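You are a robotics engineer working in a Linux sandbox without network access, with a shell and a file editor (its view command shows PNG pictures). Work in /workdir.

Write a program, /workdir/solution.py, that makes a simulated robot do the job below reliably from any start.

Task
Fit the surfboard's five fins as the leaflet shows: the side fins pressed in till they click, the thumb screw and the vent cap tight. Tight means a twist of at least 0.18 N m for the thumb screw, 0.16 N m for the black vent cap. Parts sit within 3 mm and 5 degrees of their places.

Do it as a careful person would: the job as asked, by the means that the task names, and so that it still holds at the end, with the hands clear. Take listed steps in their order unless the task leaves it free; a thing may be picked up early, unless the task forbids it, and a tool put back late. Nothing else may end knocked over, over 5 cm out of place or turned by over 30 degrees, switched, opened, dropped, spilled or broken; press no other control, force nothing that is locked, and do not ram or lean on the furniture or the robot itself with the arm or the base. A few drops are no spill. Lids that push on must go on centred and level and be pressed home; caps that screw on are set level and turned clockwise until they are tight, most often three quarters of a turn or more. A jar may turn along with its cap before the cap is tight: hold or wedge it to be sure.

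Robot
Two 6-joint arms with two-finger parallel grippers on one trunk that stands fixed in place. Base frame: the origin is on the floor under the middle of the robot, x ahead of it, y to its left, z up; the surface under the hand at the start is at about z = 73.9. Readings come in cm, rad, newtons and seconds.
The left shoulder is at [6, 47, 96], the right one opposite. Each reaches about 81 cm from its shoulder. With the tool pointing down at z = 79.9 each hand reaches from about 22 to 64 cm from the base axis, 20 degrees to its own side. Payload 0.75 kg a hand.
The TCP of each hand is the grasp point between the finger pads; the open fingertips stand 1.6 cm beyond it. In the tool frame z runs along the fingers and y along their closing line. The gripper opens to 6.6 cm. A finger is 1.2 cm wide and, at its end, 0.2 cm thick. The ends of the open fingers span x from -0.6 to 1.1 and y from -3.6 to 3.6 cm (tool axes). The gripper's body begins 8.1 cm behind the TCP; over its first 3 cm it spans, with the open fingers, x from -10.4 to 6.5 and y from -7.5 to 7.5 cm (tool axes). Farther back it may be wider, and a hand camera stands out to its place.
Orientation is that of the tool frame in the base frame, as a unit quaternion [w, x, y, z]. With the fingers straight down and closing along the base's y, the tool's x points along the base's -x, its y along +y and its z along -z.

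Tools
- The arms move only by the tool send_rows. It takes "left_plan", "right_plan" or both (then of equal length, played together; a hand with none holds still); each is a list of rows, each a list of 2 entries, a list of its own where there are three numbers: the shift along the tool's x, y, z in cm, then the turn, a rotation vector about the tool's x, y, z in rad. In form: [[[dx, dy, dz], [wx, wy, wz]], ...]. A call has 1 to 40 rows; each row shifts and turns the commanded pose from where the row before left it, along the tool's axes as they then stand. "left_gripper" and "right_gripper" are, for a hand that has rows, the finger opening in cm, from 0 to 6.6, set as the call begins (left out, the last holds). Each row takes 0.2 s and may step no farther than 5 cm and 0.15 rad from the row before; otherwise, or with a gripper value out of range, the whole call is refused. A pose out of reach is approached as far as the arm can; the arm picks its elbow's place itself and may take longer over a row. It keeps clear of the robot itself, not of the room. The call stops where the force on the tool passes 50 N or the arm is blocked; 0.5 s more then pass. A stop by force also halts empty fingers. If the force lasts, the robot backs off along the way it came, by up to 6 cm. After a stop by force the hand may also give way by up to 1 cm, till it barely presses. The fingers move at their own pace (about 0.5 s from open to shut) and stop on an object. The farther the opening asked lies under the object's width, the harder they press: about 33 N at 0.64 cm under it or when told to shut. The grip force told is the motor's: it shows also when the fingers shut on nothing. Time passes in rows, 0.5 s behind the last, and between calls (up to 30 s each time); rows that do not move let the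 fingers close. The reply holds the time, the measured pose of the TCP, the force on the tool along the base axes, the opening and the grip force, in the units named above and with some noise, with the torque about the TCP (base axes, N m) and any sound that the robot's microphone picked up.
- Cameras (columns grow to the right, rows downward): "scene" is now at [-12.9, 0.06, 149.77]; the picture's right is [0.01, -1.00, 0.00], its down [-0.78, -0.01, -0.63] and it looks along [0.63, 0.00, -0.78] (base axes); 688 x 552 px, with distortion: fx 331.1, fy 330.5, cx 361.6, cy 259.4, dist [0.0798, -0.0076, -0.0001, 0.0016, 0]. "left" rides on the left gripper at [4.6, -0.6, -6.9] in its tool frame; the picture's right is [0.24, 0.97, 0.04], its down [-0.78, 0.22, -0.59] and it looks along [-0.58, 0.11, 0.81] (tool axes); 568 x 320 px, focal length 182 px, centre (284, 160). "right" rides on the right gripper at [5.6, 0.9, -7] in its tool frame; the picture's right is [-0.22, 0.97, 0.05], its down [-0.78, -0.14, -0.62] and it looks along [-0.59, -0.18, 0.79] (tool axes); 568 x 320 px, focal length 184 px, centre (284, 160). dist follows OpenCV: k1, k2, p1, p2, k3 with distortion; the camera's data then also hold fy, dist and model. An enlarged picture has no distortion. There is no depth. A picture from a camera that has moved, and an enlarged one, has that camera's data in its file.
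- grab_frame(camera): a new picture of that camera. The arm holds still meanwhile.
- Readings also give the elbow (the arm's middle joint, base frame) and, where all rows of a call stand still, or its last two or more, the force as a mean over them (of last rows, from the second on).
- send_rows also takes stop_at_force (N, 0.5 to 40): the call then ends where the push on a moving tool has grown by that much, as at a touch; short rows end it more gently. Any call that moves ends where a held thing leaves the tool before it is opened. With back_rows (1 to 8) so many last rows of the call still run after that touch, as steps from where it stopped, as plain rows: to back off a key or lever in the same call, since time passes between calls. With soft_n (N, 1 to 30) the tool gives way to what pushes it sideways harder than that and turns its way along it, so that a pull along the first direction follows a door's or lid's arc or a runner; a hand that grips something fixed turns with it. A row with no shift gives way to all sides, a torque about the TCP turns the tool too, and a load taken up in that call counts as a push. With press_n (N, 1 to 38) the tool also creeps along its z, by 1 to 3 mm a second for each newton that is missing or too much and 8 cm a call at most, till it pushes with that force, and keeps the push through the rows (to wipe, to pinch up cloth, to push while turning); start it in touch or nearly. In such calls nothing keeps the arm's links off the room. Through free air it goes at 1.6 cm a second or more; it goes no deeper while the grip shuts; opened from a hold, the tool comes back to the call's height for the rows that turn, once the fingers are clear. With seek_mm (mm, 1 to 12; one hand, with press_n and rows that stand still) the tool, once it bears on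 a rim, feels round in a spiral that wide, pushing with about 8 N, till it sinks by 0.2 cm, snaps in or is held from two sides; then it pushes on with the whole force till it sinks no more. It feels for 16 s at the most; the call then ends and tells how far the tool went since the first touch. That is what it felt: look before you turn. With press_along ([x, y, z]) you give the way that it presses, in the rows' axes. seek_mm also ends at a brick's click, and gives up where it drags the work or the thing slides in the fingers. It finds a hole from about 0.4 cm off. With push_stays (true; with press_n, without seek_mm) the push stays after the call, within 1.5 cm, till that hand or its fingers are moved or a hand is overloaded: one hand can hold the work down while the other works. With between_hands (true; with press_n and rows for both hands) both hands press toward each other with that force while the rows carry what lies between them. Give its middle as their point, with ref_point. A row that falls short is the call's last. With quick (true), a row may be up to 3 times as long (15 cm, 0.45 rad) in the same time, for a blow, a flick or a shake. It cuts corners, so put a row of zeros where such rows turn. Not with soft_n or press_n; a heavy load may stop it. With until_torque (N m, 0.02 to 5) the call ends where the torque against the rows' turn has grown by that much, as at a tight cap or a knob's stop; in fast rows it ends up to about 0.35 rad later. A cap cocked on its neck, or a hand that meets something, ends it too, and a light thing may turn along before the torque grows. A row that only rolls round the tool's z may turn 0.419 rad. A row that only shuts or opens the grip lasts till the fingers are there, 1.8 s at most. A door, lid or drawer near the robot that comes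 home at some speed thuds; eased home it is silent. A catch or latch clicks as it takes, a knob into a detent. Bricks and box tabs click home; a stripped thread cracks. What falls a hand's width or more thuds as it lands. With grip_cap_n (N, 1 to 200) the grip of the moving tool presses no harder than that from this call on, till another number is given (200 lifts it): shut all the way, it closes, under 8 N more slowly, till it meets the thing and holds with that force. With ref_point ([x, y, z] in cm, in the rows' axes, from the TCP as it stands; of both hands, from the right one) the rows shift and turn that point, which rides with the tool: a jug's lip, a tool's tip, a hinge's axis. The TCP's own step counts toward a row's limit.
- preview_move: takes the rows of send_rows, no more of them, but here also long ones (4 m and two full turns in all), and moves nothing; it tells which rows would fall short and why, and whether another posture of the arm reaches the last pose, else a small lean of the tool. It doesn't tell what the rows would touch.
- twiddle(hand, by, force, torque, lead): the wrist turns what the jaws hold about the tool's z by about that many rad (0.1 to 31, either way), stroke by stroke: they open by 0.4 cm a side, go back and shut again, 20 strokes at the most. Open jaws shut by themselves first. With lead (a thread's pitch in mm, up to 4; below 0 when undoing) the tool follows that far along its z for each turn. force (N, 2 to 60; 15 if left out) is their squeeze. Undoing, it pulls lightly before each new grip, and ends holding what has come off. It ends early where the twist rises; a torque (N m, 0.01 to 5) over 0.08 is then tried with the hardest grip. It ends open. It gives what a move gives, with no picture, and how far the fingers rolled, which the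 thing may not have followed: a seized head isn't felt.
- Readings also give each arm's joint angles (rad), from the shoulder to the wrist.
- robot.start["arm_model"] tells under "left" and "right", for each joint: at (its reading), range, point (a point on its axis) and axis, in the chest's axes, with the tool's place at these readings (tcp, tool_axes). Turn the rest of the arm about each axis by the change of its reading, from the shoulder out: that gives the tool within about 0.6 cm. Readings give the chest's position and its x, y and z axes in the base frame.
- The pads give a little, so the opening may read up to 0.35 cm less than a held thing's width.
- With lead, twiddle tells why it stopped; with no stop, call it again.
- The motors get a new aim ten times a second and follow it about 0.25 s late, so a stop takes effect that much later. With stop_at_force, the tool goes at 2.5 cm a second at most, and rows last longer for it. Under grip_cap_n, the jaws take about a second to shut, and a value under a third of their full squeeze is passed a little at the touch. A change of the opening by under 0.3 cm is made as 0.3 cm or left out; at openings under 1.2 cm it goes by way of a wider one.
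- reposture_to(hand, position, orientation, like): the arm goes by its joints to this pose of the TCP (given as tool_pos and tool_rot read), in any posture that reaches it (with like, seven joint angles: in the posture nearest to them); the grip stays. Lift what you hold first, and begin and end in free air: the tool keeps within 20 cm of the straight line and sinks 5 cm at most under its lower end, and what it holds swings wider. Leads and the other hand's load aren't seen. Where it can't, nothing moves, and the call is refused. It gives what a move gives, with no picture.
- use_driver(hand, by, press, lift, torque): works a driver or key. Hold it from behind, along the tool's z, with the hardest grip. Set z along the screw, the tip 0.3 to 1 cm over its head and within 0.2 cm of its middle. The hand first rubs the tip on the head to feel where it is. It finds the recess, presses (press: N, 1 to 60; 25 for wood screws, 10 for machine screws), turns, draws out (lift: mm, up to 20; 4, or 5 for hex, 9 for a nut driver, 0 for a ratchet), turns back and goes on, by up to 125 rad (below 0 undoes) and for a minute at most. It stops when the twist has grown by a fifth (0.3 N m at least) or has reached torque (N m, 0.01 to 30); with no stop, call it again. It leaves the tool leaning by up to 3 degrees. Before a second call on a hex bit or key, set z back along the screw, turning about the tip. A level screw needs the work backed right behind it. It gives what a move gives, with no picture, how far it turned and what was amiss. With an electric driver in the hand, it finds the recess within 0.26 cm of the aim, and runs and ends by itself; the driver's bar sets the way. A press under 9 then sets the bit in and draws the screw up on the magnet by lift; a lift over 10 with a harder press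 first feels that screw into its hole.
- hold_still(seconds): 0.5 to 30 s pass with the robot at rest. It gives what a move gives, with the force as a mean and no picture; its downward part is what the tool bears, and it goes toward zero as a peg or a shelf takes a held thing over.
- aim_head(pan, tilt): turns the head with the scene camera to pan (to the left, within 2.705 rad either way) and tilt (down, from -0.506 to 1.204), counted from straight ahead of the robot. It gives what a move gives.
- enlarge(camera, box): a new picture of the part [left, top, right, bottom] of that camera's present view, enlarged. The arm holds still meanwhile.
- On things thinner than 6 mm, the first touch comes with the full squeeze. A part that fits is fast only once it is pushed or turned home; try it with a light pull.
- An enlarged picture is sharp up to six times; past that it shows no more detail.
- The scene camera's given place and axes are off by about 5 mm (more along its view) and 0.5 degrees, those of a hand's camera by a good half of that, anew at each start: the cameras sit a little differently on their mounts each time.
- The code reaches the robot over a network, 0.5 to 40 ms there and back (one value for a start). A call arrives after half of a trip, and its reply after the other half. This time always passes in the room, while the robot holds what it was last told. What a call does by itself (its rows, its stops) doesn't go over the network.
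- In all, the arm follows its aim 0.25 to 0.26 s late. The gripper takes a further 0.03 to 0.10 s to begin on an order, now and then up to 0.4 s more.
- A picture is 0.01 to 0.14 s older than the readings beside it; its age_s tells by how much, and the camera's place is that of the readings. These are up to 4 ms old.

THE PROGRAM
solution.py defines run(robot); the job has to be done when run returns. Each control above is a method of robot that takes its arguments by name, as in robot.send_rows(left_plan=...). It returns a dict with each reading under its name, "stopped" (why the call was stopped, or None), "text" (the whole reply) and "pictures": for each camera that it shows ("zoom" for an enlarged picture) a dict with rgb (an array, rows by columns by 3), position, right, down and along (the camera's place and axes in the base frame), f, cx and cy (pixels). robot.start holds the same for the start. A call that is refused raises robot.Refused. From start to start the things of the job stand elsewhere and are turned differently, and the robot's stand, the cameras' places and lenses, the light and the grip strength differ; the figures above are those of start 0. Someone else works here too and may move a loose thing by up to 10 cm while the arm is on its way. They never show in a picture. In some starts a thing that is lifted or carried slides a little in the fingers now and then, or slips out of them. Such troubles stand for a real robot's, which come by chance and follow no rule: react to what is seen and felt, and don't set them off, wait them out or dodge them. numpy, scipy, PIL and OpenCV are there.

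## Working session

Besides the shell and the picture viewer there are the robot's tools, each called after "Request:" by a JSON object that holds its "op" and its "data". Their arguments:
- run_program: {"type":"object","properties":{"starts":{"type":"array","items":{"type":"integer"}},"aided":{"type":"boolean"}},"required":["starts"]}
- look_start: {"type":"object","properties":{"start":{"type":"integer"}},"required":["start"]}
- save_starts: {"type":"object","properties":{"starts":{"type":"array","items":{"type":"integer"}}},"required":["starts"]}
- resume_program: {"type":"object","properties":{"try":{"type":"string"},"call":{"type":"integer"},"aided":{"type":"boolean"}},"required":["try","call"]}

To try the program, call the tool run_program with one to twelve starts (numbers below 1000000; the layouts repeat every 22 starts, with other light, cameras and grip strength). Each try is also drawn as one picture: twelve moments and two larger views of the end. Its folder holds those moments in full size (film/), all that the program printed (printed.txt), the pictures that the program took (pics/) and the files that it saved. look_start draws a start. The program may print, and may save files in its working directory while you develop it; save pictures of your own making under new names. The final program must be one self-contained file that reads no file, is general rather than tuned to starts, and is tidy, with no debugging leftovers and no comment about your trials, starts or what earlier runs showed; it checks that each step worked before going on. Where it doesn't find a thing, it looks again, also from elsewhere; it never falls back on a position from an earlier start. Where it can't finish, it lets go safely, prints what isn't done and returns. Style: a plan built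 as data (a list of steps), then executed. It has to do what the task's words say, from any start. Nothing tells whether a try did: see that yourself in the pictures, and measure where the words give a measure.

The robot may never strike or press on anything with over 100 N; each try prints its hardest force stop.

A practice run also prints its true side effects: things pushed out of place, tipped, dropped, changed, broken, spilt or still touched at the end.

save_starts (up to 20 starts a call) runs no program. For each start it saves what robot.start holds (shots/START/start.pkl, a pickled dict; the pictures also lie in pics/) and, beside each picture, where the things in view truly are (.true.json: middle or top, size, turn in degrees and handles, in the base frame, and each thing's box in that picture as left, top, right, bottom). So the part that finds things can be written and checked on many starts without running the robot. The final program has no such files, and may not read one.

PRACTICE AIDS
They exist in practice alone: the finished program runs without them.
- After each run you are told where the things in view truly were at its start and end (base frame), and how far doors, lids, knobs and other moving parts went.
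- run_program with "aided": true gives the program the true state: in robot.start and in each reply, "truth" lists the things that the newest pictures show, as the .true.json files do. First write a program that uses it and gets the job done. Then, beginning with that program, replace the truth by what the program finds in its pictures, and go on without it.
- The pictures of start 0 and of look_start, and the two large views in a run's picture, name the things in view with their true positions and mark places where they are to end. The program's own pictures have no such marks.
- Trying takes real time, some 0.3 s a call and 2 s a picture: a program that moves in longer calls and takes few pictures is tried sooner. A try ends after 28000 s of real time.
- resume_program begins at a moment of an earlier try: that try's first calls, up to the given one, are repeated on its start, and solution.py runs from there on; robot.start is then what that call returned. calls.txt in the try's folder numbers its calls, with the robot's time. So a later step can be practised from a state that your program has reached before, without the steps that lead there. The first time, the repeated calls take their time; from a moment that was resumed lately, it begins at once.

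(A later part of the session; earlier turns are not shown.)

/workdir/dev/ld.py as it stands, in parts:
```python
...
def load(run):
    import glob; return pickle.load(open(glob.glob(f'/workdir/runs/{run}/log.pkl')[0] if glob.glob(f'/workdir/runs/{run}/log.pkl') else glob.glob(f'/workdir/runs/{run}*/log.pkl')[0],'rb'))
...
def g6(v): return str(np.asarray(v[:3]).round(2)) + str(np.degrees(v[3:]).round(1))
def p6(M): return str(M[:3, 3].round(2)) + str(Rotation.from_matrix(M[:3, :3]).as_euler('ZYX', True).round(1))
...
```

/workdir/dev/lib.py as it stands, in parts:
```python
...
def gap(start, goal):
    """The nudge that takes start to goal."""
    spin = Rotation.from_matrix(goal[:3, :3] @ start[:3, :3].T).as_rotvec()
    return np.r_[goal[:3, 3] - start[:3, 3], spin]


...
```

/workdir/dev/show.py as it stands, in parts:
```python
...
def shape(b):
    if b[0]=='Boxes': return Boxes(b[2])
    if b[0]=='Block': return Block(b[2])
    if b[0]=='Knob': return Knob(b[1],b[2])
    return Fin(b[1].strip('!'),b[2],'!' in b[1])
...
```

```bash
cd /workdir/dev; python show.py 049_start125 955-1062 | cut -c1-200; cat ld.py | head -50
```

```text
438 #960 ['l'] [('Boxes', {'l': 0.23}), ('red!', {'l': 0.29}), ('yellow!', {'l': 0.03}), ('yellow!', {'l': 0.19})]
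439 #961 ['s'] [('orange', {'s': 0.85}), ('Boxes', {}), ('red!', {}), ('yellow!', {}), ('yellow!', {})]
440 #963 ['s', 'l'] [('orange', {'s': 0.86, 'l': 0.35}), ('Boxes', {'l': 0.23}), ('red!', {'l': 0.29}), ('yellow!', {'l': 0.02}), ('yellow!', {'l': 0.19})]
441 #970 ['l'] [('Boxes', {'l': 0.06}), ('red!', {'l': 0.21}), ('yellow!', {'l': 0.01}), ('yellow!', {'l': 0.0})]
442 #971 ['s'] [('orange', {'s': 0.82}), ('Boxes', {}), ('red!', {}), ('yellow!', {}), ('yellow!', {})]
443 #973 ['s', 'l'] [('orange', {'s': 0.82, 'l': 0.36}), ('Boxes', {'l': 0.06}), ('red!', {'l': 0.2}), ('yellow!', {'l': 0.01}), ('yellow!', {'l': 0.0})]
444 #994 ['l'] [('Boxes', {'l': 0.05}), ('red!', {'l': 0.19}), ('yellow!', {'l': 0.12}), ('yellow!', {'l': 0.0})]
445 #995 ['s'] [('orange', {'s': 0.61}), ('Boxes', {}), ('red!', {}), ('yellow!', {}), ('yellow!', {})]
446 #995 ['s'] [('orange', {'s': 0.61}), ('Boxes', {}), ('red!', {}), ('yellow!', {}), ('yellow!', {})]
447 #995 ['s'] [('orange', {'s': 0.62}), ('Boxes', {}), ('red!', {}), ('yellow!', {}), ('yellow!', {})]
448 #995 ['s'] [('orange', {'s': 0.62}), ('Boxes', {}), ('red!', {}), ('yellow!', {}), ('yellow!', {})]
449 #995 ['s'] [('orange', {'s': 0.61}), ('Boxes', {}), ('red!', {}), ('yellow!', {}), ('yellow!', {})]
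450 #995 ['s'] [('orange', {'s': 0.61}), ('Boxes', {}), ('red!', {}), ('yellow!', {}), ('yellow!', {})]
451 #995 ['s'] [('orange', {'s': 0.61}), ('Boxes', {}), ('red!', {}), ('yellow!', {}), ('yellow!', {})]
452 #995 ['s'] [('orange', {'s': 0.61}), ('Boxes', {}), ('red!', {}), ('yellow!', {}), ('yellow!', {})]
453 #995 ['s'] [('orange', {'s': 0.62}), ('Boxes', {}), ('red!', {}), ('yellow!', {}), ('yellow!', {})]
454 #995 ['s'] [('orange', {'s': 0.61}), ('Boxes', {}), ('red!', {}), ('yellow!', {}), ('yellow!', {})]
455 #995 ['s'] [('orange', {'s': 0.62}), ('Boxes', {}), ('red!', {}), ('yellow!', {}), ('yellow!', {})]
456 #995 ['s'] [('orange', {'s': 0.62}), ('Boxes', {}), ('red!', {}), ('yellow!', {}), ('yellow!', {})]
457 #995 ['s'] [('orange', {'s': 0.61}), ('Boxes', {}), ('red!', {}), ('yellow!', {}), ('yellow!', {})]
458 #995 ['s'] [('orange', {'s': 0.61}), ('Boxes', {}), ('red!', {}), ('yellow!', {}), ('yellow!', {})]
459 #995 ['s'] [('orange', {'s': 0.61}), ('Boxes', {}), ('red!', {}), ('yellow!', {}), ('yellow!', {})]
460 #995 ['s'] [('orange', {'s': 0.62}), ('Boxes', {}), ('red!', {}), ('yellow!', {}), ('yellow!', {})]
461 #995 ['s'] [('orange', {'s': 0.61}), ('Boxes', {}), ('red!', {}), ('yellow!', {}), ('yellow!', {})]
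462 #995 ['s'] [('orange', {'s': 0.59}), ('Boxes', {}), ('red!', {}), ('yellow!', {}), ('yellow!', {})]
463 #995 ['s'] [('orange', {'s': 0.61}), ('Boxes', {}), ('red!', {}), ('yellow!', {}), ('yellow!', {})]
464 #995 ['s'] [('orange', {'s': 0.61}), ('Boxes', {}), ('red!', {}), ('yellow!', {}), ('yellow!', {})]
465 #995 ['s'] [('orange', {'s': 0.61}), ('Boxes', {}), ('red!', {}), ('yellow!', {}), ('yellow!', {})]
466 #995 ['s'] [('orange', {'s': 0.62}), ('Boxes', {}), ('red!', {}), ('yellow!', {}), ('yellow!', {})]
467 #995 ['s'] [('orange', {'s': 0.62}), ('Boxes', {}), ('red!', {}), ('yellow!', {}), ('yellow!', {})]
468 #995 ['s'] [('orange', {'s': 0.62}), ('Boxes', {}), ('red!', {}), ('yellow!', {}), ('yellow!', {})]
469 #995 ['s'] [('orange', {'s': 0.62}), ('Boxes', {}), ('red!', {}), ('yellow!', {}), ('yellow!', {})]
470 #995 ['s'] [('orange', {'s': 0.61}), ('Boxes', {}), ('red!', {}), ('yellow!', {}), ('yellow!', {})]
471 #995 ['s'] [('orange', {'s': 0.63}), ('Boxes', {}), ('red!', {}), ('yellow!', {}), ('yellow!', {})]
472 #995 ['s'] [('orange', {'s': 0.62}), ('Boxes', {}), ('red!', {}), ('yellow!', {}), ('yellow!', {})]
473 #995 ['s'] [('orange', {'s': 0.62}), ('Boxes', {}), ('red!', {}), ('yellow!', {}), ('yellow!', {})]
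474 #995 ['s'] [('orange', {'s': 0.62}), ('Boxes', {}), ('red!', {}), ('yellow!', {}), ('yellow!', {})]
475 #995 ['s'] [('orange', {'s': 0.63}), ('Boxes', {}), ('red!', {}), ('yellow!', {}), ('yellow!', {})]
476 #995 ['s'] [('orange', {'s': 0.06}), ('Boxes', {}), ('red!', {}), ('yellow!', {}), ('yellow!', {})]
477 #995 ['s'] [('orange', {'s': 0.07}), ('Boxes', {}), ('red!', {}), ('yellow!', {}), ('yellow!', {})]
478 #995 ['s'] [('orange', {'s': 0.05}), ('Boxes', {}), ('red!', {}), ('yellow!', {}), ('yellow!', {})]
479 #995 ['s'] [('orange', {'s': 0.07}), ('Boxes', {}), ('red!', {}), ('yellow!', {}), ('yellow!', {})]
480 #995 ['s'] [('orange', {'s': 0.06}), ('Boxes', {}), ('red!', {}), ('yellow!', {}), ('yellow!', {})]
481 #995 ['s'] [('orange', {'s': 0.12}), ('Boxes', {}), ('red!', {}), ('yellow!', {}), ('yellow!', {})]
482 #995 ['s'] [('orange', {'s': 0.09}), ('Boxes', {}), ('red!', {}), ('yellow!', {}), ('yellow!', {})]
483 #995 ['s'] [('orange', {'s': 0.11}), ('Boxes', {}), ('red!', {}), ('yellow!', {}), ('yellow!', {})]
484 #995 ['s'] [('orange', {'s': 0.18}), ('Boxes', {}), ('red!', {}), ('yellow!', {}), ('yellow!', {})]
485 #995 ['s'] [('orange', {'s': 0.12}), ('Boxes', {}), ('red!', {}), ('yellow!', {}), ('yellow!', {})]
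486 #997 ['s', 'l'] [('orange', {'s': 0.62, 'l': 0.38}), ('Boxes', {'l': 0.05}), ('red!', {'l': 0.17}), ('yellow!', {'l': 0.08}), ('yellow!', {'l': 0.0})]
487 #1005 ['l'] [('Boxes', {'l': 0.11}), ('red!', {'l': 0.13}), ('yellow!', {'l': 0.15}), ('yellow!', {'l': 0.03})]
488 #1006 ['s'] [('orange', {'s': 0.84}), ('Boxes', {}), ('red!', {}), ('yellow!', {}), ('yellow!', {})]
489 #1008 ['s', 'l'] [('orange', {'s': 0.84, 'l': 0.13}), ('Boxes', {'l': 0.12}), ('red!', {'l': 0.12}), ('yellow!', {'l': 0.17}), ('yellow!', {'l': 0.01})]
490 #1025 ['l'] [('Boxes', {'l': 0.15}), ('red!', {'l': 0.26}), ('yellow!', {'l': 0.0}), ('yellow!', {'l': 0.0})]
491 #1026 ['s'] [('orange', {'s': 0.82}), ('Boxes', {}), ('red!', {}), ('yellow!', {}), ('yellow!', {})]
492 #1028 ['s', 'l'] [('orange', {'s': 0.83, 'l': 0.37}), ('Boxes', {'l': 0.15}), ('red!', {'l': 0.26}), ('yellow!', {'l': 0.0}), ('yellow!', {'l': 0.0})]
493 #1037 ['l'] [('Boxes', {'l': 0.07}), ('red!', {'l': 0.12}), ('yellow!', {'l': 0.18}), ('yellow!', {'l': 0.0})]
494 #1038 ['s'] [('orange', {'s': 0.83}), ('Boxes', {}), ('red!', {}), ('yellow!', {}), ('yellow!', {})]
495 #1040 ['s', 'l'] [('orange', {'s': 0.84, 'l': 0.25}), ('Boxes', {'l': 0.08}), ('red!', {'l': 0.11}), ('yellow!', {'l': 0.16}), ('yellow!', {'l': 0.0})]
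496 #1055 ['l'] [('Boxes', {'l': 0.07}), ('red!', {'l': 0.27}), ('yellow!', {'l': 0.0}), ('yellow!', {'l': 0.0})]
497 #1056 ['s'] [('orange', {'s': 0.82}), ('Boxes', {}), ('red!', {}), ('yellow!', {}), ('yellow!', {})]
498 #1058 ['s', 'l'] [('orange', {'s': 0.82, 'l': 0.38}), ('Boxes', {'l': 0.12}), ('red!', {'l': 0.25}), ('yellow!', {'l': 0.0}), ('yellow!', {'l': 0.0})]
from lib import *
import pickle
np.set_printoptions(precision=3,suppress=True,linewidth=220)
def load(run):
    import glob; return pickle.load(open(glob.glob(f'/workdir/runs/{run}/log.pkl')[0] if glob.glob(f'/workdir/runs/{run}/log.pkl') else glob.glob(f'/workdir/runs/{run}*/log.pkl')[0],'rb'))
def pic(L,n,pose=None):
    name,kw,r=L['log'][n-1]
    d=dict(list(r['pictures'].values())[0]); d['rgb']=cv2.imdecode(d['rgb'],1)
    p=Picture(kw['camera'],d); p.n=n
    if pose is not None: p.pose=pose
    return p
def g6(v): return str(np.asarray(v[:3]).round(2)) + str(np.degrees(v[3:]).round(1))
def p6(M): return str(M[:3, 3].round(2)) + str(Rotation.from_matrix(M[:3, :3]).as_euler('ZYX', True).round(1))
def save(name,ims,cols=2,sc=1):
    ims=[np.nan_to_num(i).clip(0,255).astype(np.uint8) for i in ims]
    H=max(i.shape[0] for i in ims);W=max(i.shape[1] for i in ims)
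    ims=[cv2.copyMakeBorder(i,0,H-i.shape[0],0,W-i.shape[1],0) for i in ims]
    while len(ims)%cols: ims.append(ims[0]*0)
    im=np.vstack([np.hstack(ims[i:i+cols]) for i in range(0,len(ims),cols)])[...,::-1]
    if sc!=1: im=cv2.resize(im,None,fx=sc,fy=sc,interpolation=cv2.INTER_AREA)
    cv2.imwrite('/workdir/pics/'+name,im)
def draw(p,bodies,reach=None,sc=1):
    im=cv2.resize(p.rgb,None,fx=sc,fy=sc,interpolation=cv2.INTER_CUBIC).clip(0,255).astype(np.uint8)
    for b in bodies:
        pts,n=b.shape.outline(carry(inv(b.pose),p.pose[:3,3])); W=carry(b.pose,pts)
        ok=np.ones(len(W),bool)
        if reach: ok=find_edges(p,W,n@b.pose[:3,:3].T,reach,b.shape.fitting)[0]
        for u,o in zip(np.clip(p.project(W),-99,9999),ok): cv2.circle(im,tuple((((u+.5)*sc-.5)*16).astype(int)),14,(0,255,0) if o else (0,0,255),-1,cv2.LINE_AA,4)
    return im
def ckload(run,which=0):
    import glob,io,zlib,base64,lib
    class U(pickle.Unpickler):
        def persistent_load(s,k): return None if k in('NONE','SPY') else getattr(lib,k)
    f=sorted(glob.glob(f'/workdir/runs/{run}/ck_*'),key=lambda x:int(x.split('ck_')[1].split('_')[0]))[which]
    return U(io.BytesIO(zlib.decompress(base64.b64decode(open(f,'rb').read())))).load()[1]
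```

```bash
cd /workdir/dev; python - <<'E'
import cv2,numpy as np
d='../runs/049_start130/pics/'
ims=[cv2.imread(d+n+'.png') for n in ('214_zoom','215_left','235_zoom','288_zoom','289_left','297_left')]
ims=[cv2.resize(i,(520,int(520*i.shape[0]/i.shape[1]))) for i in ims]
H=max(i.shape[0] for i in ims)
ims=[np.pad(i,((0,H-i.shape[0]),(0,0),(0,0))) for i in ims]
cv2.imwrite('../pics/a.png',np.vstack([np.hstack(ims[:3]),np.hstack(ims[3:])]))
E
python show.py 049_start130 194-270 | cut -c1-160 | awk 'NR%4==1' | head -40
```

```text
148 #204 ['s'] [('screw holder', {'s': 0.95}), ('Boxes', {}), ('red!', {})]
152 #205 ['s'] [('screw', {'s': 0.61}), ('Boxes', {}), ('red!', {})]
156 #205 ['s'] [('screw', {'s': 0.17}), ('Boxes', {}), ('red!', {})]
160 #205 ['s'] [('screw', {'s': 0.33}), ('Boxes', {}), ('red!', {})]
164 #205 ['s'] [('screw', {'s': 0.28}), ('Boxes', {}), ('red!', {})]
168 #205 ['s'] [('screw', {'s': 0.19}), ('Boxes', {}), ('red!', {})]
172 #205 ['s'] [('screw', {'s': 0.26}), ('Boxes', {}), ('red!', {})]
176 #209 ['s', 'l'] [('screw', {'s': 0.37, 'l': 0.27}), ('Boxes', {'l': 0.29}), ('red!', {'l': 0.0})]
180 #209 ['s', 'l'] [('screw', {'s': 0.39, 'l': 0.31}), ('Boxes', {'l': 0.29}), ('red!', {'l': 0.0})]
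184 #209 ['s', 'l'] [('screw', {'s': 0.39, 'l': 0.44}), ('Boxes', {'l': 0.29}), ('red!', {'l': 0.0})]
188 #209 ['s', 'l'] [('screw', {'s': 0.2, 'l': 0.37}), ('Boxes', {'l': 0.29}), ('red!', {'l': 0.0})]
192 #209 ['s', 'l'] [('screw', {'s': 0.24, 'l': 0.29}), ('Boxes', {'l': 0.29}), ('red!', {'l': 0.0})]
196 #209 ['s', 'l'] [('screw', {'s': 0.26, 'l': 0.37}), ('Boxes', {'l': 0.29}), ('red!', {'l': 0.0})]
200 #209 ['s', 'l'] [('screw', {'s': 0.3, 'l': 0.45}), ('Boxes', {'l': 0.29}), ('red!', {'l': 0.0})]
204 #223 ['s'] [('screw', {'s': 0.41}), ('Boxes', {}), ('red!', {})]
208 #223 ['s'] [('screw', {'s': 0.56}), ('Boxes', {}), ('red!', {})]
212 #223 ['s'] [('screw', {'s': 0.44}), ('Boxes', {}), ('red!', {})]
216 #223 ['s'] [('screw', {'s': 0.09}), ('Boxes', {}), ('red!', {})]
220 #223 ['s'] [('screw', {'s': 0.39}), ('Boxes', {}), ('red!', {})]
224 #223 ['s'] [('screw', {'s': 0.44}), ('Boxes', {}), ('red!', {})]
228 #223 ['s'] [('screw', {'s': 0.3}), ('Boxes', {}), ('red!', {})]
232 #227 ['s', 'l'] [('screw', {'s': 0.44, 'l': 0.15}), ('Boxes', {'l': 0.27}), ('red!', {'l': 0.0})]
236 #227 ['s', 'l'] [('screw', {'s': 0.07, 'l': 0.22}), ('Boxes', {'l': 0.27}), ('red!', {'l': 0.0})]
240 #227 ['s', 'l'] [('screw', {'s': 0.26, 'l': 0.31}), ('Boxes', {'l': 0.27}), ('red!', {'l': 0.0})]
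244 #227 ['s', 'l'] [('screw', {'s': 0.31, 'l': 0.29}), ('Boxes', {'l': 0.27}), ('red!', {'l': 0.0})]
248 #227 ['s', 'l'] [('screw', {'s': 0.17, 'l': 0.58}), ('Boxes', {'l': 0.27}), ('red!', {'l': 0.0})]
252 #227 ['s', 'l'] [('screw', {'s': 0.2, 'l': 0.5}), ('Boxes', {'l': 0.27}), ('red!', {'l': 0.0})]
256 #240 ['s'] [('screw holder', {'s': 0.95}), ('Boxes', {}), ('red!', {})]
260 #241 ['s'] [('screw', {'s': 0.63}), ('Boxes', {}), ('red!', {})]
264 #241 ['s'] [('screw', {'s': 0.15}), ('Boxes', {}), ('red!', {})]
268 #241 ['s'] [('screw', {'s': 0.28}), ('Boxes', {}), ('red!', {})]
272 #241 ['s'] [('screw', {'s': 0.3}), ('Boxes', {}), ('red!', {})]
276 #241 ['s'] [('screw', {'s': 0.2}), ('Boxes', {}), ('red!', {})]
280 #241 ['s'] [('screw', {'s': 0.22}), ('Boxes', {}), ('red!', {})]
284 #245 ['s', 'l'] [('screw', {'s': 0.37, 'l': 0.27}), ('Boxes', {'l': 0.28}), ('red!', {'l': 0.0})]
288 #245 ['s', 'l'] [('screw', {'s': 0.39, 'l': 0.25}), ('Boxes', {'l': 0.28}), ('red!', {'l': 0.0})]
292 #245 ['s', 'l'] [('screw', {'s': 0.43, 'l': 0.39}), ('Boxes', {'l': 0.28}), ('red!', {'l': 0.0})]
296 #245 ['s', 'l'] [('screw', {'s': 0.37, 'l': 0.37}), ('Boxes', {'l': 0.28}), ('red!', {'l': 0.0})]
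300 #245 ['s', 'l'] [('screw', {'s': 0.17, 'l': 0.35}), ('Boxes', {'l': 0.28}), ('red!', {'l': 0.0})]
304 #245 ['s', 'l'] [('screw', {'s': 0.13, 'l': 0.33}), ('Boxes', {'l': 0.28}), ('red!', {'l': 0.0})]
```

View /workdir/pics/a.png

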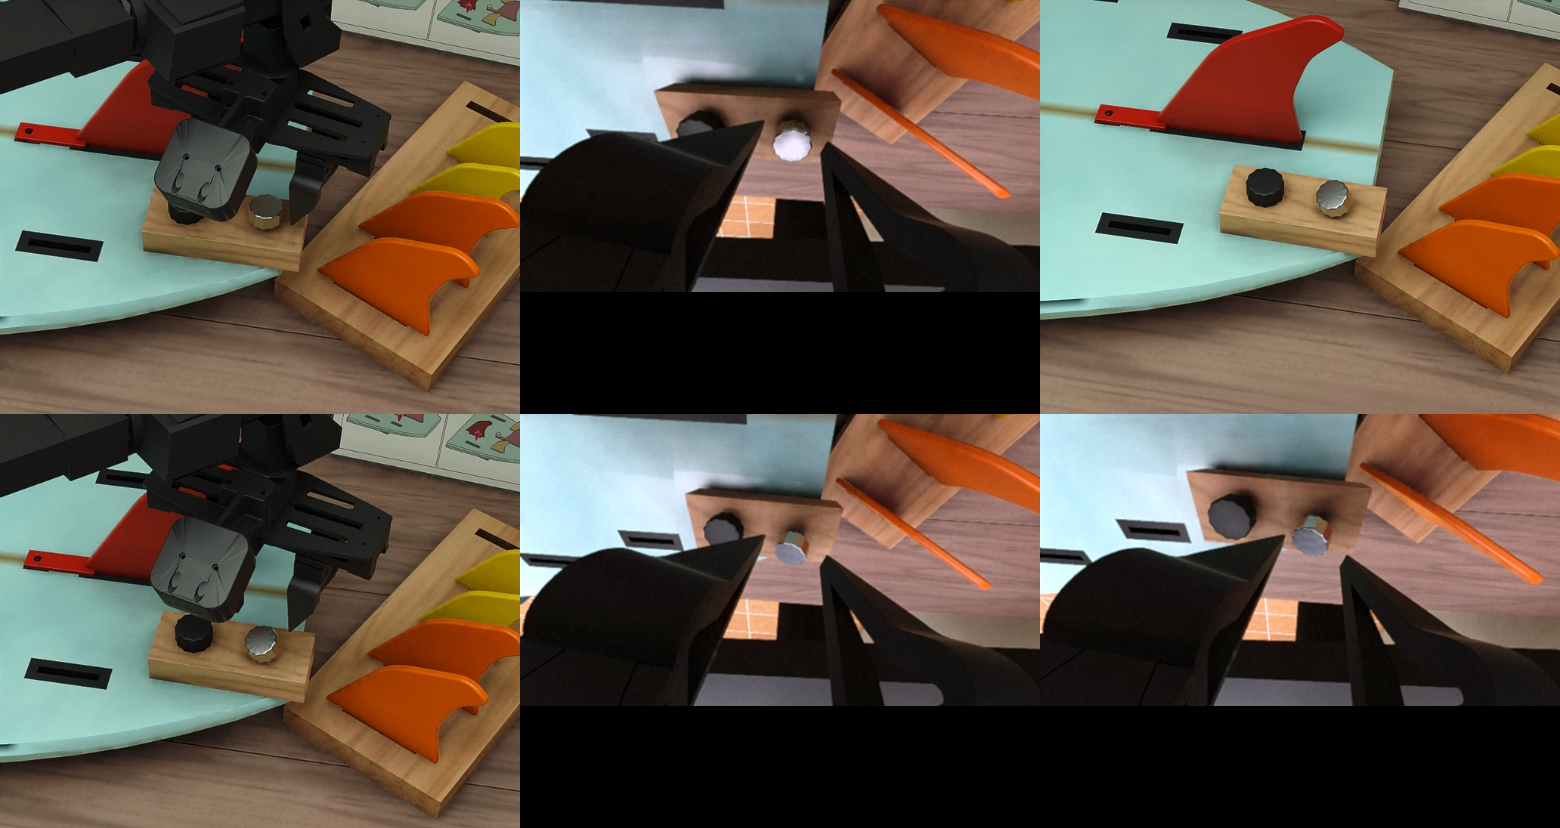

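```bash
cd /workdir/dev; python show.py 049_start125 3 0.85 443 487 489 490; python - <<'E'
from ld import *
L=load('049_start125');F=L['fits']
for i in (438,440,441,443,444,486,487,489,490,492,493,495,496,498):
    f=F[i]
    for n,cam,b,a in f['pics']:
        if cam=='left': print(i,f['n'],g6(gap(b,a)), [p6(x[4]) for x in f['bodies'] if x[1]=='orange'])
E
```

```text
438 960 [-0.7  -0.42  0.05][ 0.   0.2 -0.2] []
440 963 [-0.01 -0.03  0.03][ 0.1 -0.1 -0. ] ['[68.46 33.77 85.42][-92.6   0.1  11.6]']
441 970 [-0.19 -0.03  0.  ][-0.   0.3  0.2] []
443 973 [ 0.   -0.01  0.  ][ 0. -0. -0.] ['[69.5  34.5  84.94][-92.   -0.1  15. ]']
444 994 [0.02 0.02 0.18][-0.1  0.3 -0.1] []
486 997 [-0.    0.01 -0.1 ][0.  0.2 0.1] ['[69.32 34.14 83.88][-92.5  -0.   14.6]']
487 1005 [0.31 0.06 0.36][-0.2  0.2  0.3] []
489 1008 [-0.02  0.04  0.03][-0.  -0.1  0.1] ['[69.72 34.38 84.91][-91.8   0.3  13.1]']
490 1025 [-0.2  -0.1   0.07][ 0.2  0.3 -0. ] []
492 1028 [-0.02 -0.01 -0.01][ 0. -0.  0.] ['[68.54 33.65 84.51][-92.6  -0.   13.1]']
493 1037 [ 0.24 -0.01  0.29][-0.1  0.3  0.3] []
495 1040 [ 0.02  0.04 -0.1 ][-0.   0.2  0.1] ['[69.52 34.19 84.58][-92.    0.   13.6]']
496 1055 [-0.07 -0.01  0.11][ 0.   0.2 -0.1] []
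498 1058 [-0.05 -0.02 -0.07][0.1 0.1 0.1] ['[68.75 33.83 84.52][-92.6  -0.6  13.8]']
```

View /workdir/pics/a.png

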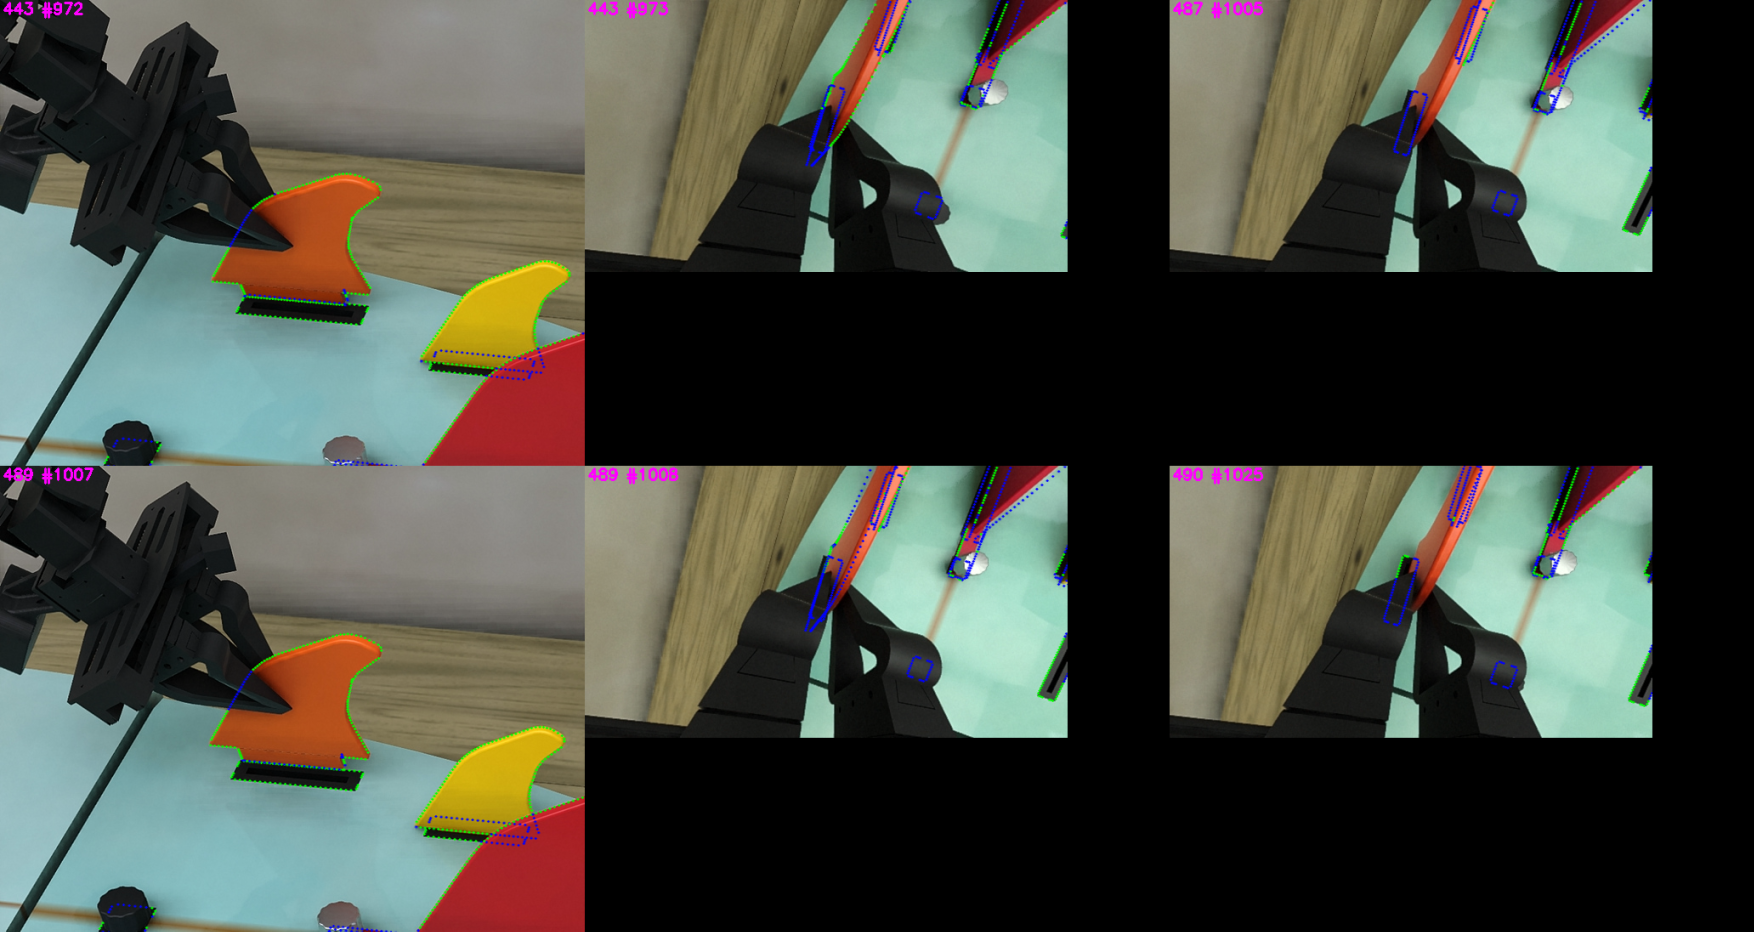

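```bash
cd /workdir; cat src/30_picture.py; sed -n '/^class Knob/,$p' src/37_shapes.py
```

```text
# ---------------------------------------------------------------- pictures

class Picture:
    """A picture and its camera; pose is the camera's, as told at first and corrected later."""

    def __init__(self, camera, data):
        self.camera, self.rgb = camera, np.array(data["rgb"], np.float32, order="C")
        left, _, right = np.linalg.svd(np.array([data["right"], data["down"], data["along"]]).T)
        self.told = self.pose = frame(left @ right, data["position"])
        self.focal = np.array([data["f"], data.get("fy", data["f"])])
        self.centre = np.array([data["cx"], data["cy"]]) - .5
        self.dist = data.get("dist")
        self.size = np.array(self.rgb.shape[1::-1])

    def pixels(self, seen):
        """Pixels of points given in the camera's frame."""
        flat = seen[..., :2] / np.maximum(seen[..., 2:], .05)
        if self.dist is not None:
            k1, k2, p1, p2, k3 = self.dist
            square = np.minimum((flat ** 2).sum(-1, keepdims=True), 3)
            flat = (flat * (1 + square * (k1 + square * (k2 + square * k3))
                            + 2 * (flat @ [p2, p1])[..., None]) + square * [p2, p1])
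        return flat * self.focal + self.centre

    def project(self, points):
        return self.pixels((points - self.pose[:3, 3]) @ self.pose[:3, :3])

    def rays(self, pixels):
        flat = (pixels - self.centre) / self.focal
        return unit(np.concatenate([flat, np.ones_like(flat[..., :1])], -1) @ self.pose[:3, :3].T)

    def slopes(self, points):
        """How the points' pixels change as the points move: n by 2 by 3."""
        steps = self.project(points[:, None] + .01 * np.eye(3)) - self.project(points)[:, None]
        return steps.transpose(0, 2, 1) / .01

    def box_round(self, points, most=6.):
        """The box to enlarge so that it shows the points."""
        pixels = np.clip(self.project(points), 0, self.size)
        low, high = pixels.min(0), pixels.max(0)
        half = self.size / 2 * np.clip(((high - low) / self.size).max(), 1 / most, .98)
        middle = np.clip((low + high) / 2, half, self.size - half - 1)
        return [int(value) for value in (*(middle - half), *(middle + half))]

    def hide(self, points):
        """Blank what the hull of the points covers."""
        seen = carry(inv(self.pose), points)
        pixels = self.pixels(seen[seen[:, 2] > .5]).round().astype(np.int32)
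        if len(pixels) > 2:
            cv2.fillConvexPoly(self.rgb, cv2.convexHull(pixels), (np.nan,) * 3)


def sample(image, pixels):
    """The image's values at the pixels; not a number outside it."""
    flat = np.clip(pixels.reshape(-1, 2), -9, 9999).astype(np.float32)
    block = np.resize(flat, (len(flat) // 1024 + 1, 1024, 2))
    values = cv2.remap(image, block, None, cv2.INTER_LINEAR, borderValue=(np.nan,) * 4)
    return values.reshape(-1, *image.shape[2:])[:len(flat)].reshape(pixels.shape[:-1] + image.shape[2:])


def blurred(image, sigma):
    return cv2.GaussianBlur(image.astype(np.float32), (0, 0), sigma)


def find_edges(picture, points, normals, reach, fitting):
    """Seek each outline point's edge across the outline, up to reach cm away.

    fitting(inside, outside) rates the colours on both sides from 0 to 1. Gives which points
    have an edge, the edges' pixels and the directions sought in."""
    slopes, starts = picture.slopes(points), picture.project(points)
    sight = points - picture.pose[:3, 3]
    along = unit(np.einsum("nij,nj->ni", slopes, np.cross(sight, normals)))
    across = along[:, ::-1] * [1, -1]
    per_cm = np.einsum("ni,nij,nj->n", across, slopes, normals)
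    across *= np.sign(per_cm)[:, None]
    span = np.clip(reach * picture.focal[0] / norm(sight, axis=1), 2, 70)
    steps = np.arange(-np.ceil(span.max()) - 5, np.ceil(span.max()) + 5.1, .5)
    lines = starts[:, None] + steps[:, None] * across[:, None]
    before, middle, after = (sample(picture.rgb, lines + k * along[:, None]) for k in (-1, 0, 1))
    colours, lengthwise = (before + middle + after) / 3, after - before
    inside, outside = colours[:, 2:-14], colours[:, 14:-2]
    change = np.nan_to_num(norm(colours[:, 10:-6] - colours[:, 6:-10], axis=2))
    aslant = norm(lengthwise[:, 9:-7] + lengthwise[:, 7:-9], axis=2) / 2 > .6 * change + 3
    peak = (change >= np.roll(change, 1, 1)) & (change >= np.roll(change, -1, 1)) & ~aslant
    near = np.maximum(1 - .6 * (steps[8:-8] / span[:, None]) ** 2, 0) * (abs(steps[8:-8]) <= span[:, None])
    fit = np.nan_to_num(fitting(inside, outside))
    score = peak * (fit > .3) * (change > 8) * fit * np.sqrt(change) * near
    rows, best = np.arange(len(points)), score.argmax(1)
    window = colours[rows[:, None], best[:, None] + np.arange(3, 14)]
    first, jump = window[:, :2].mean(1), window[:, -2:].mean(1) - window[:, :2].mean(1)
    share = np.einsum("nkc,nc->nk", window[:, 2:-2] - first[:, None], jump) / ((jump ** 2).sum(1) + 1)[:, None]
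    fine = 1.75 - np.clip(share, -.2, 1.2).sum(1) / 2
    found = (score[rows, best] > 0) & (abs(fine) < 1.2) & (sight @ picture.pose[:3, 2] > .5)
    return found, starts + (steps[best + 8] + fine)[:, None] * across, across


class Body:
    """Something whose pose is fitted, expected near a pose with a spread (cm and rad) on its axes."""

    def __init__(self, shape, pose, spread=None):
        self.shape, self.pose, self.expected = shape, pose, pose
        self.spread = None if spread is None else np.repeat(spread, 6 // len(spread))
        self.seen, self.doubt = {}, None


def fit_outlines(pictures, bodies, reaches, camera_spread=None):
    """Move the free bodies, and the cameras named in camera_spread, till outlines lie on edges.

    Each body's seen then holds, by camera, the share of its outline that lies on an edge, and
    doubt its pose's covariance. Gives the free cameras as bodies."""
    cameras = {p.camera: Body(None, p.pose, camera_spread[p.camera])
               for p in pictures if p.camera in (camera_spread or {})}
    free = [body for body in (*bodies, *cameras.values()) if body.spread is not None]
    column = {body: slice(6 * k, 6 * k + 6) for k, body in enumerate(free)}
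    pairs = [(p, body) for p, body in itertools.product(pictures, bodies) if body in column or p.camera in cameras]
    prior = np.zeros((6 * len(free),) * 2)
    for body in free:
        axes = np.kron(np.eye(2), body.expected[:3, :3])
        prior[column[body], column[body]] = axes @ np.diag(body.spread ** -2.) @ axes.T
    for reach in reaches:
        matches = []
        for picture, body in pairs:
            points, normals = body.shape.outline(carry(inv(body.pose), picture.pose[:3, 3]))
            found, edges, across = find_edges(picture, carry(body.pose, points), normals @ body.pose[:3, :3].T,
                                              reach, body.shape.fitting)
            matches.append((picture, body, points[found], edges[found], across[found], len(points)))
        for attempt in range(5):
            normal = prior.copy()
            pull = prior @ np.concatenate([gap(body.pose, body.expected) for body in free])
            for body in bodies:
                body.seen = {}
            for picture, body, points, edges, across, count in matches:
                places = carry(body.pose, points)
                slope = np.einsum("ni,nij->nj", across, picture.slopes(places))
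                miss = ((edges - picture.project(places)) * across).sum(1)
                per_cm = picture.focal[0] / norm(places - picture.pose[:3, 3], axis=1)
                noise = np.hypot(.4, body.shape.ROUGH * per_cm)
                tolerance = np.maximum(noise, reach * per_cm * .5 * .7 ** attempt)
                weight = .15 / noise ** 2 / (1 + (miss / tolerance / 1.5) ** 2) ** 2
                slopes = np.zeros((len(points), len(prior)))
                for mover, sign in ((body, 1), (cameras.get(picture.camera), -1)):
                    if mover in column:
                        slopes[:, column[mover]] = sign * np.c_[slope, np.cross(places - mover.pose[:3, 3], slope)]
                normal += slopes.T @ (slopes * weight[:, None])
                pull += slopes.T @ (miss * weight)
                share = (abs(miss) < 2.5 * noise).sum() / count
                body.seen[picture.camera] = max(share, body.seen.get(picture.camera, 0))
            doubt = inv(normal)
            for body in free:
                body.pose = nudged(body.pose, (doubt @ pull)[column[body]])
                body.doubt = doubt[column[body], column[body]]
            for picture in pictures:
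                if picture.camera in cameras:
                    picture.pose = cameras[picture.camera].pose
    return cameras


class Knob(Solid):
    """The thumb screw or the vent cap; the origin is the middle of its head."""

    ROUGH = .04
    # The head's radius and height, how far below its middle the tip is, that middle's height over
    # the holder's top, and how far the tip goes into its hole before the thread begins.
    KINDS = {"screw": [1.22, 1.25, 2.58, 1.18, .97], "vent": [1.38, 1.38, 1.9, .82, .73]}
    TITLES = {"screw": "thumb screw", "vent": "vent cap"}

    def __init__(self, name, size):
        radius, height = self.KINDS[name][:2]
        super().__init__(name, size, rim(ring(0 * Z, radius, 36), Z, height / 2, .05))
        self.radius, self.height, self.depth, self.stored, self.entry = size * np.array(self.KINDS[name])
        self.CREASES, self.thick, self.title = name == "screw", 2 * self.radius, self.TITLES[name]

    def likeness(self, colours):
        _, purity, light = hue_purity_light(colours)
        return ramp(light, 110, 60) if self.name == "vent" else ramp(purity, .4, .2)

    def fitting(self, inside, outside):
        if self.name == "screw":
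            return super().fitting(inside, outside)
        return ramp(outside.max(-1) / (inside.max(-1) + 5), 1.1, 2) * ramp(inside.max(-1), 150, 90)


class Block(Solid):
    """The screw holder; the origin is the middle of its top, with the vent cap toward x."""

    CREASES = True
    LENGTH, WIDTH, HEIGHT = 12, 5, 2.4
    SEATS = {"screw": -3, "vent": 3}

    def __init__(self, size):
        half = np.array([self.LENGTH, self.WIDTH, self.HEIGHT]) / 2
        edges = rim(half * [(1, 1, -1), (-1, 1, -1), (-1, -1, -1), (1, -1, -1), (1, 1, -1)], Z, half[2])
        for end in ([(-1, 0, -2), (-1, 0, 0)], [(1, 0, 0), (1, 0, -2)]):
            edges += rim(half * end, Y, half[1])
        super().__init__("screw holder", size, edges)
        self.thick, self.depth, self.title = size * self.WIDTH, size * self.HEIGHT, self.name

    def likeness(self, colours):
        return colours

    def standing_out(self, inside, outside):
        return self.fitting(inside, outside) * ramp(hue_purity_light(inside)[1], .8, .6)

    def fitting(self, inside, outside):
        wooden = ramp((inside[..., 0] - inside[..., 2]) / (inside.max(-1) + 8), .08, .22)
        return wooden * super().fitting(inside, outside)


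def search(parts, pictures, places, turns, margin=.4):
    """For each turn of a group of shapes with their poses, its score and pose at the best place; the best first."""
    views = [(shape, seat, picture, blurred(shape.likeness(picture.rgb), 1.))
             for (shape, seat), picture in itertools.product(parts, pictures)]

    def scores(axes, spots, count, apart):
        total = 0
        for shape, seat, picture, likeness in views:
            pose = frame(axes) @ seat
            points, normals = shape.outline(carry(inv(pose), picture.pose[:3, 3] - spots.mean(0)))
            some = np.linspace(0, len(points) - 1, count + 2).astype(int)[1:-1]
            inside, outside = (sample(likeness, picture.project(carry(pose, (points + k * normals)[some]) + spots[:, None]))
                               for k in (-apart, apart))
            total = total + np.nan_to_num(shape.standing_out(inside, outside)).mean(1) / len(views)
        return total

    found = []
    for axes in turns:
        likely = places[np.argsort(scores(axes, places, 8, 1.5 * margin))[-100:]]
        fine = scores(axes, likely, 40, margin)
        found.append((fine.max(), frame(axes, likely[fine.argmax()])))
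    return sorted(found, key=lambda each: -each[0])


def grid(low, high, height, cell):
    xs, ys = (np.arange(a, b + 1e-6, cell) for a, b in zip(low, high))
    return np.stack(np.broadcast_arrays(xs[:, None], ys, height), -1)
```

```bash
cd /workdir; cat src/35_board.py; sed -n '1,/^class Knob/p' src/37_shapes.py; sed -n '/^def gripper_lofts/,/^class/p' src/*.py | head -50
```

```text
# ---------------------------------------------------------------- the things' shapes
# Measures are in cm at size 1. A thing's x points to the board's tail and its z up.

class Boxes:
    """The black boxes in the board's face; the origin is the middle of the centre fin's."""

    ROUGH = .01
    HEIGHT = 9.2        # of the face over the bench
    PLACES = {"centre": (0, 0, 12.8, 2.27), "screw": (-10, 0, 2.27, 1.97), "vent": (-23.5, 0, 2.76, 2.46),
              "far rear": (-4.5, 11.2, 6.45, 2.02), "near rear": (-4.5, -11.2, 6.45, 2.02),
              "far front": (-17.5, 15, 8.47, 2.02), "near front": (-17.5, -15, 8.47, 2.02)}
    HALF_WIDTHS = [(-90, 25), (-28, 22), (-10, 19), (0, 16), (7, 13), (12.8, 10)]

    def __init__(self, size):
        points, normals = [], []
        for (x, y, length, width), sign in itertools.product(self.PLACES.values(), (1, -1)):
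            for t in np.linspace(.3 - length / 2, length / 2 - .3, int(length / .35)):
                points.append((x + t, y + sign * width / 2, 0))
                normals.append(sign * Y)
            for t in np.array([-.8, -.6, -.4, .4, .6, .8]) * width / 2:
                points.append((x + sign * length / 2, y + t, 0))
                normals.append(sign * X)
        self.points, self.normals = size * np.array(points), np.array(normals)

    def outline(self, eye):
        along = np.cross(Z, self.normals)
        normals = unit(np.cross(self.points - eye, along))
        return self.points, normals * np.sign((normals * self.normals).sum(1))[:, None]

    @staticmethod
    def fitting(inside, outside):
        face = np.percentile(np.nan_to_num(outside[..., 1]), 85)
        return 1. * ((outside[..., 1] > np.maximum(1.4 * inside[..., 1] + 15, .55 * face))
                     & (outside[..., 1] > .95 * outside[..., 0]) & (inside[..., 0] < 1.4 * inside[..., 2] + 12))

    def contrast(self, picture, poses):
        """How well the boxes show, for each of the board's poses in the camera's frame."""
        green = blurred(picture.rgb[..., 1], 1.2)
        sides = [sample(green, picture.pixels((self.points[::3] + k * self.normals[::3])
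                                              @ poses[:, :3, :3].transpose(0, 2, 1) + poses[:, None, :3, 3]))
                 for k in (-.6, .6, -2.9)]
        return np.nan_to_num(np.minimum(sides[1], sides[2]) - sides[0]).clip(-10, 80).mean(1)


def rim(line, across, half, radius=0., step=.3):
    """Both edges of a slab's rim: rows of place, outward normal, face normal and rounding."""
    rows = []
    for start, end in itertools.pairwise(np.asarray(line, float)):
        outward, count = unit(np.cross(end - start, across)), int(norm(end - start) / step) + 1
        for k, side in itertools.product(range(count), (1, -1)):
            place = start + (end - start) * (k + .5) / count - radius * outward + side * (half - radius) * across
            rows.append([*place, *outward, *(side * across), radius])
    return rows


def ring(middle, radius, count=24):
    angles = np.linspace(0, 2 * np.pi, count + 1)[:, None]
    return middle + radius / np.cos(np.pi / count) * (np.cos(angles) * X + np.sin(angles) * Y)


def ramp(values, zero, one):
    return np.clip((values - zero) / (one - zero), 0, 1)


def weighted_median(values, weights):
    order = np.argsort(values)
    return values[order[np.searchsorted(np.cumsum(weights[order]), weights.sum() / 2)]]


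def hue_purity_light(colours):
    red, green, blue = np.moveaxis(colours, -1, 0)
    light = colours.max(-1)
    hue = np.degrees(np.arctan2(3 ** .5 * (green - blue), 2 * red - green - blue))
    return hue, (light - colours.min(-1)) / (light + 8), light


class Solid:
    """A shape given by its edges. CREASES tells whether edges inside its outline show too."""

    ROUGH, CREASES = .02, False

    def __init__(self, name, size, edges):
        self.name, self.size = name, size
        edges = np.array(edges)
        self.points, self.rounding = size * edges[:, :3], size * edges[:, 9]
        self.outward, self.faces = edges[:, 3:6], edges[:, 6:9]

    def outline(self, eye):
        """The points of the outline seen from eye, and their normals across the view."""
        rim_seen, face_seen = (((eye - self.points) * normals).sum(1) - self.rounding
                               for normals in (self.outward, self.faces))
        shown = (rim_seen * face_seen < 0) | (self.CREASES & (face_seen > 0))
        normals = unit(np.cross(eye - self.points, np.cross(self.outward, self.faces)))
        normals *= np.sign((normals * (self.outward + (rim_seen * face_seen < 0)[:, None] * self.faces)).sum(1))[:, None]
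        return (self.points + self.rounding[:, None] * normals)[shown], normals[shown]

    def fitting(self, inside, outside):
        return ramp(norm(inside - outside, axis=-1), 4, 24)

    def standing_out(self, inside, outside):
        """Rate an outline by the likenesses on its two sides."""
        return inside - outside


class Fin(Solid):
    """The origin is the middle of the tab's top."""

    # The blade's outline from the foot of its leading edge on, in shares of its base and height.
    BLADE = np.array([(-.491, 0), (-.128, .56), (-.065, .646), (.018, .726), (.113, .791), (.51, .988),
                      (.574, 1.001), (.649, .986), (.736, .927), (.735, .882), (.581, .742), (.523, .658),
                      (.454, .462), (.436, .376), (.436, .278), (.488, 0)])
    # Base, height, thickness, and the tab's length, depth and thickness.
    KINDS = {"red": [12.63, 13.33, .79, 11.07, 1.58, .65], "orange": [10.89, 11.06, .645, 6.9, 1.4, .45],
             "yellow": [8.24, 8.4, .645, 4.9, 1.4, .45]}
    HUES = {"red": (-25, 15), "orange": (5, 32), "yellow": (35, 65)}
    PLATE = -11, -5.1, .89, .38     # of the red fin: from, to, half width, thickness

    def __init__(self, name, size, seated=False):
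        base, height, thick, length, depth, tab = self.KINDS[name]
        end = 0 if seated else length / 2
        edges = rim(np.insert([(-end, 0), *(self.BLADE * (base, height)), (end, 0)], 1, 0, 1), Y, thick / 2, .19)
        if not seated:
            foot = np.array([(1, 0, -.1), (1, 0, -1), (-1, 0, -1), (-1, 0, -.1)]) * (length / 2, 0, depth)
            edges += rim(foot, Y, tab / 2, .1, .2)
        if name == "red":
            front, back, half, plate = self.PLATE
            sides = np.array([(back, half), (front, half), (front, -half), (back, -half)])
            edges += rim(np.insert(sides, 2, plate / 2, 1), Z, plate / 2, .03)
        super().__init__(name, size, edges)
        self.base, self.height, self.thick, self.depth = size * np.array([base, height, thick, depth])
        self.seated, self.title = seated, f"{name} fin"

    def spot(self, along, up):
        return np.array([along * self.base, 0, up * self.height])

    def filled(self):
        """Points all over the fin."""
        return np.linspace(self.points[::3], self.spot(.15, .4), 3, endpoint=False).reshape(-1, 3)

    def likeness(self, colours):
        hue, purity, light = hue_purity_light(colours)
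        return ramp(abs(hue - np.clip(hue, *self.HUES[self.name])), 7, 0) * ramp(purity, .35, .9) * ramp(light, 25, 90)

    def fitting(self, inside, outside):
        """Colours are rated against the fin's own, which is the commonest fin-like one inside."""
        inner = np.nan_to_num(inside[:, :inside.shape[1] // 2 + 1]).reshape(-1, 3)
        weights = self.likeness(inner) ** 2
        own_hue, own_purity, _ = (weighted_median(values, weights) for values in hue_purity_light(inner))

        def rating(colours):
            hue, purity, light = hue_purity_light(colours)
            return ramp(abs(hue - own_hue), 22, 6) * ramp(purity / (own_purity + .01), .15, .9) * ramp(light, 25, 70)

        return ramp(rating(inside) - rating(outside), 0, .4)


class Knob(Solid):
def gripper_lofts(opening):
    """Fingers, rail, body, camera mount and camera, each between two sections: x from, x to, y from, y to, z."""
    half = opening / 2
    finger = np.array([(-.25, .9, half - .03, half + .2, 1.7), (-2.8, 2.5, half + .5, half + 2.8, -4.6),
                       (-2.2, 2.6, half + .5, half + 2.8, -7.3)])
    other = finger[:, [0, 1, 3, 2, 4]] * (1, 1, -1, -1, 1)
    return np.array([finger[:2], other[:2], finger[1:], other[1:],
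                     [(-2, 2, -7.5, 7.5, -7.3), (-2.5, 2.5, -7.5, 7.5, -10.3)],
                     [(-4, 3, -3, 3, -8.3), (-3.3, 3.3, -3.3, 3.3, -26)],
                     [(-10.4, -9, -2.2, 2.2, -9), (-11.4, -4, -2.2, 2.2, -12.5)],
                     [(4.5, 6.5, -2, 2, -6.8), (2, 6.5, -2, 2, -9.4)]])


def corners(loft):
    return np.array([(x, y, z) for x0, x1, y0, y1, z in np.linspace(*loft, 3) for x in (x0, x1) for y in (y0, y1)])


def gripper_points(opening):
    """Points all over the gripper."""
    return np.array([(x, y, z) for loft in gripper_lofts(opening) for x0, x1, y0, y1, z in np.linspace(*loft, 4)
                     for x in np.linspace(x0, x1, 3) for y in np.linspace(y0, y1, 3)])


def clearance(hand, opening, points):
    """The distance from the gripper at that pose to the nearest point; below 0 where one is inside."""
    points, least = carry(inv(hand), points), np.inf
    for front, back in gripper_lofts(opening):
        x0, x1, y0, y1 = (np.interp(points[:, 2], (back[4], front[4]), ends) for ends in zip(back[:4], front[:4]))
        beyond = np.array([np.maximum(low - values, values - high)
                           for values, low, high in zip(points.T, (x0, y0, back[4]), (x1, y1, front[4]))])
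        least = min(least, (norm(np.maximum(beyond, 0), axis=0) + np.minimum(beyond.max(0), 0)).min())
    return least


class Arm:
```

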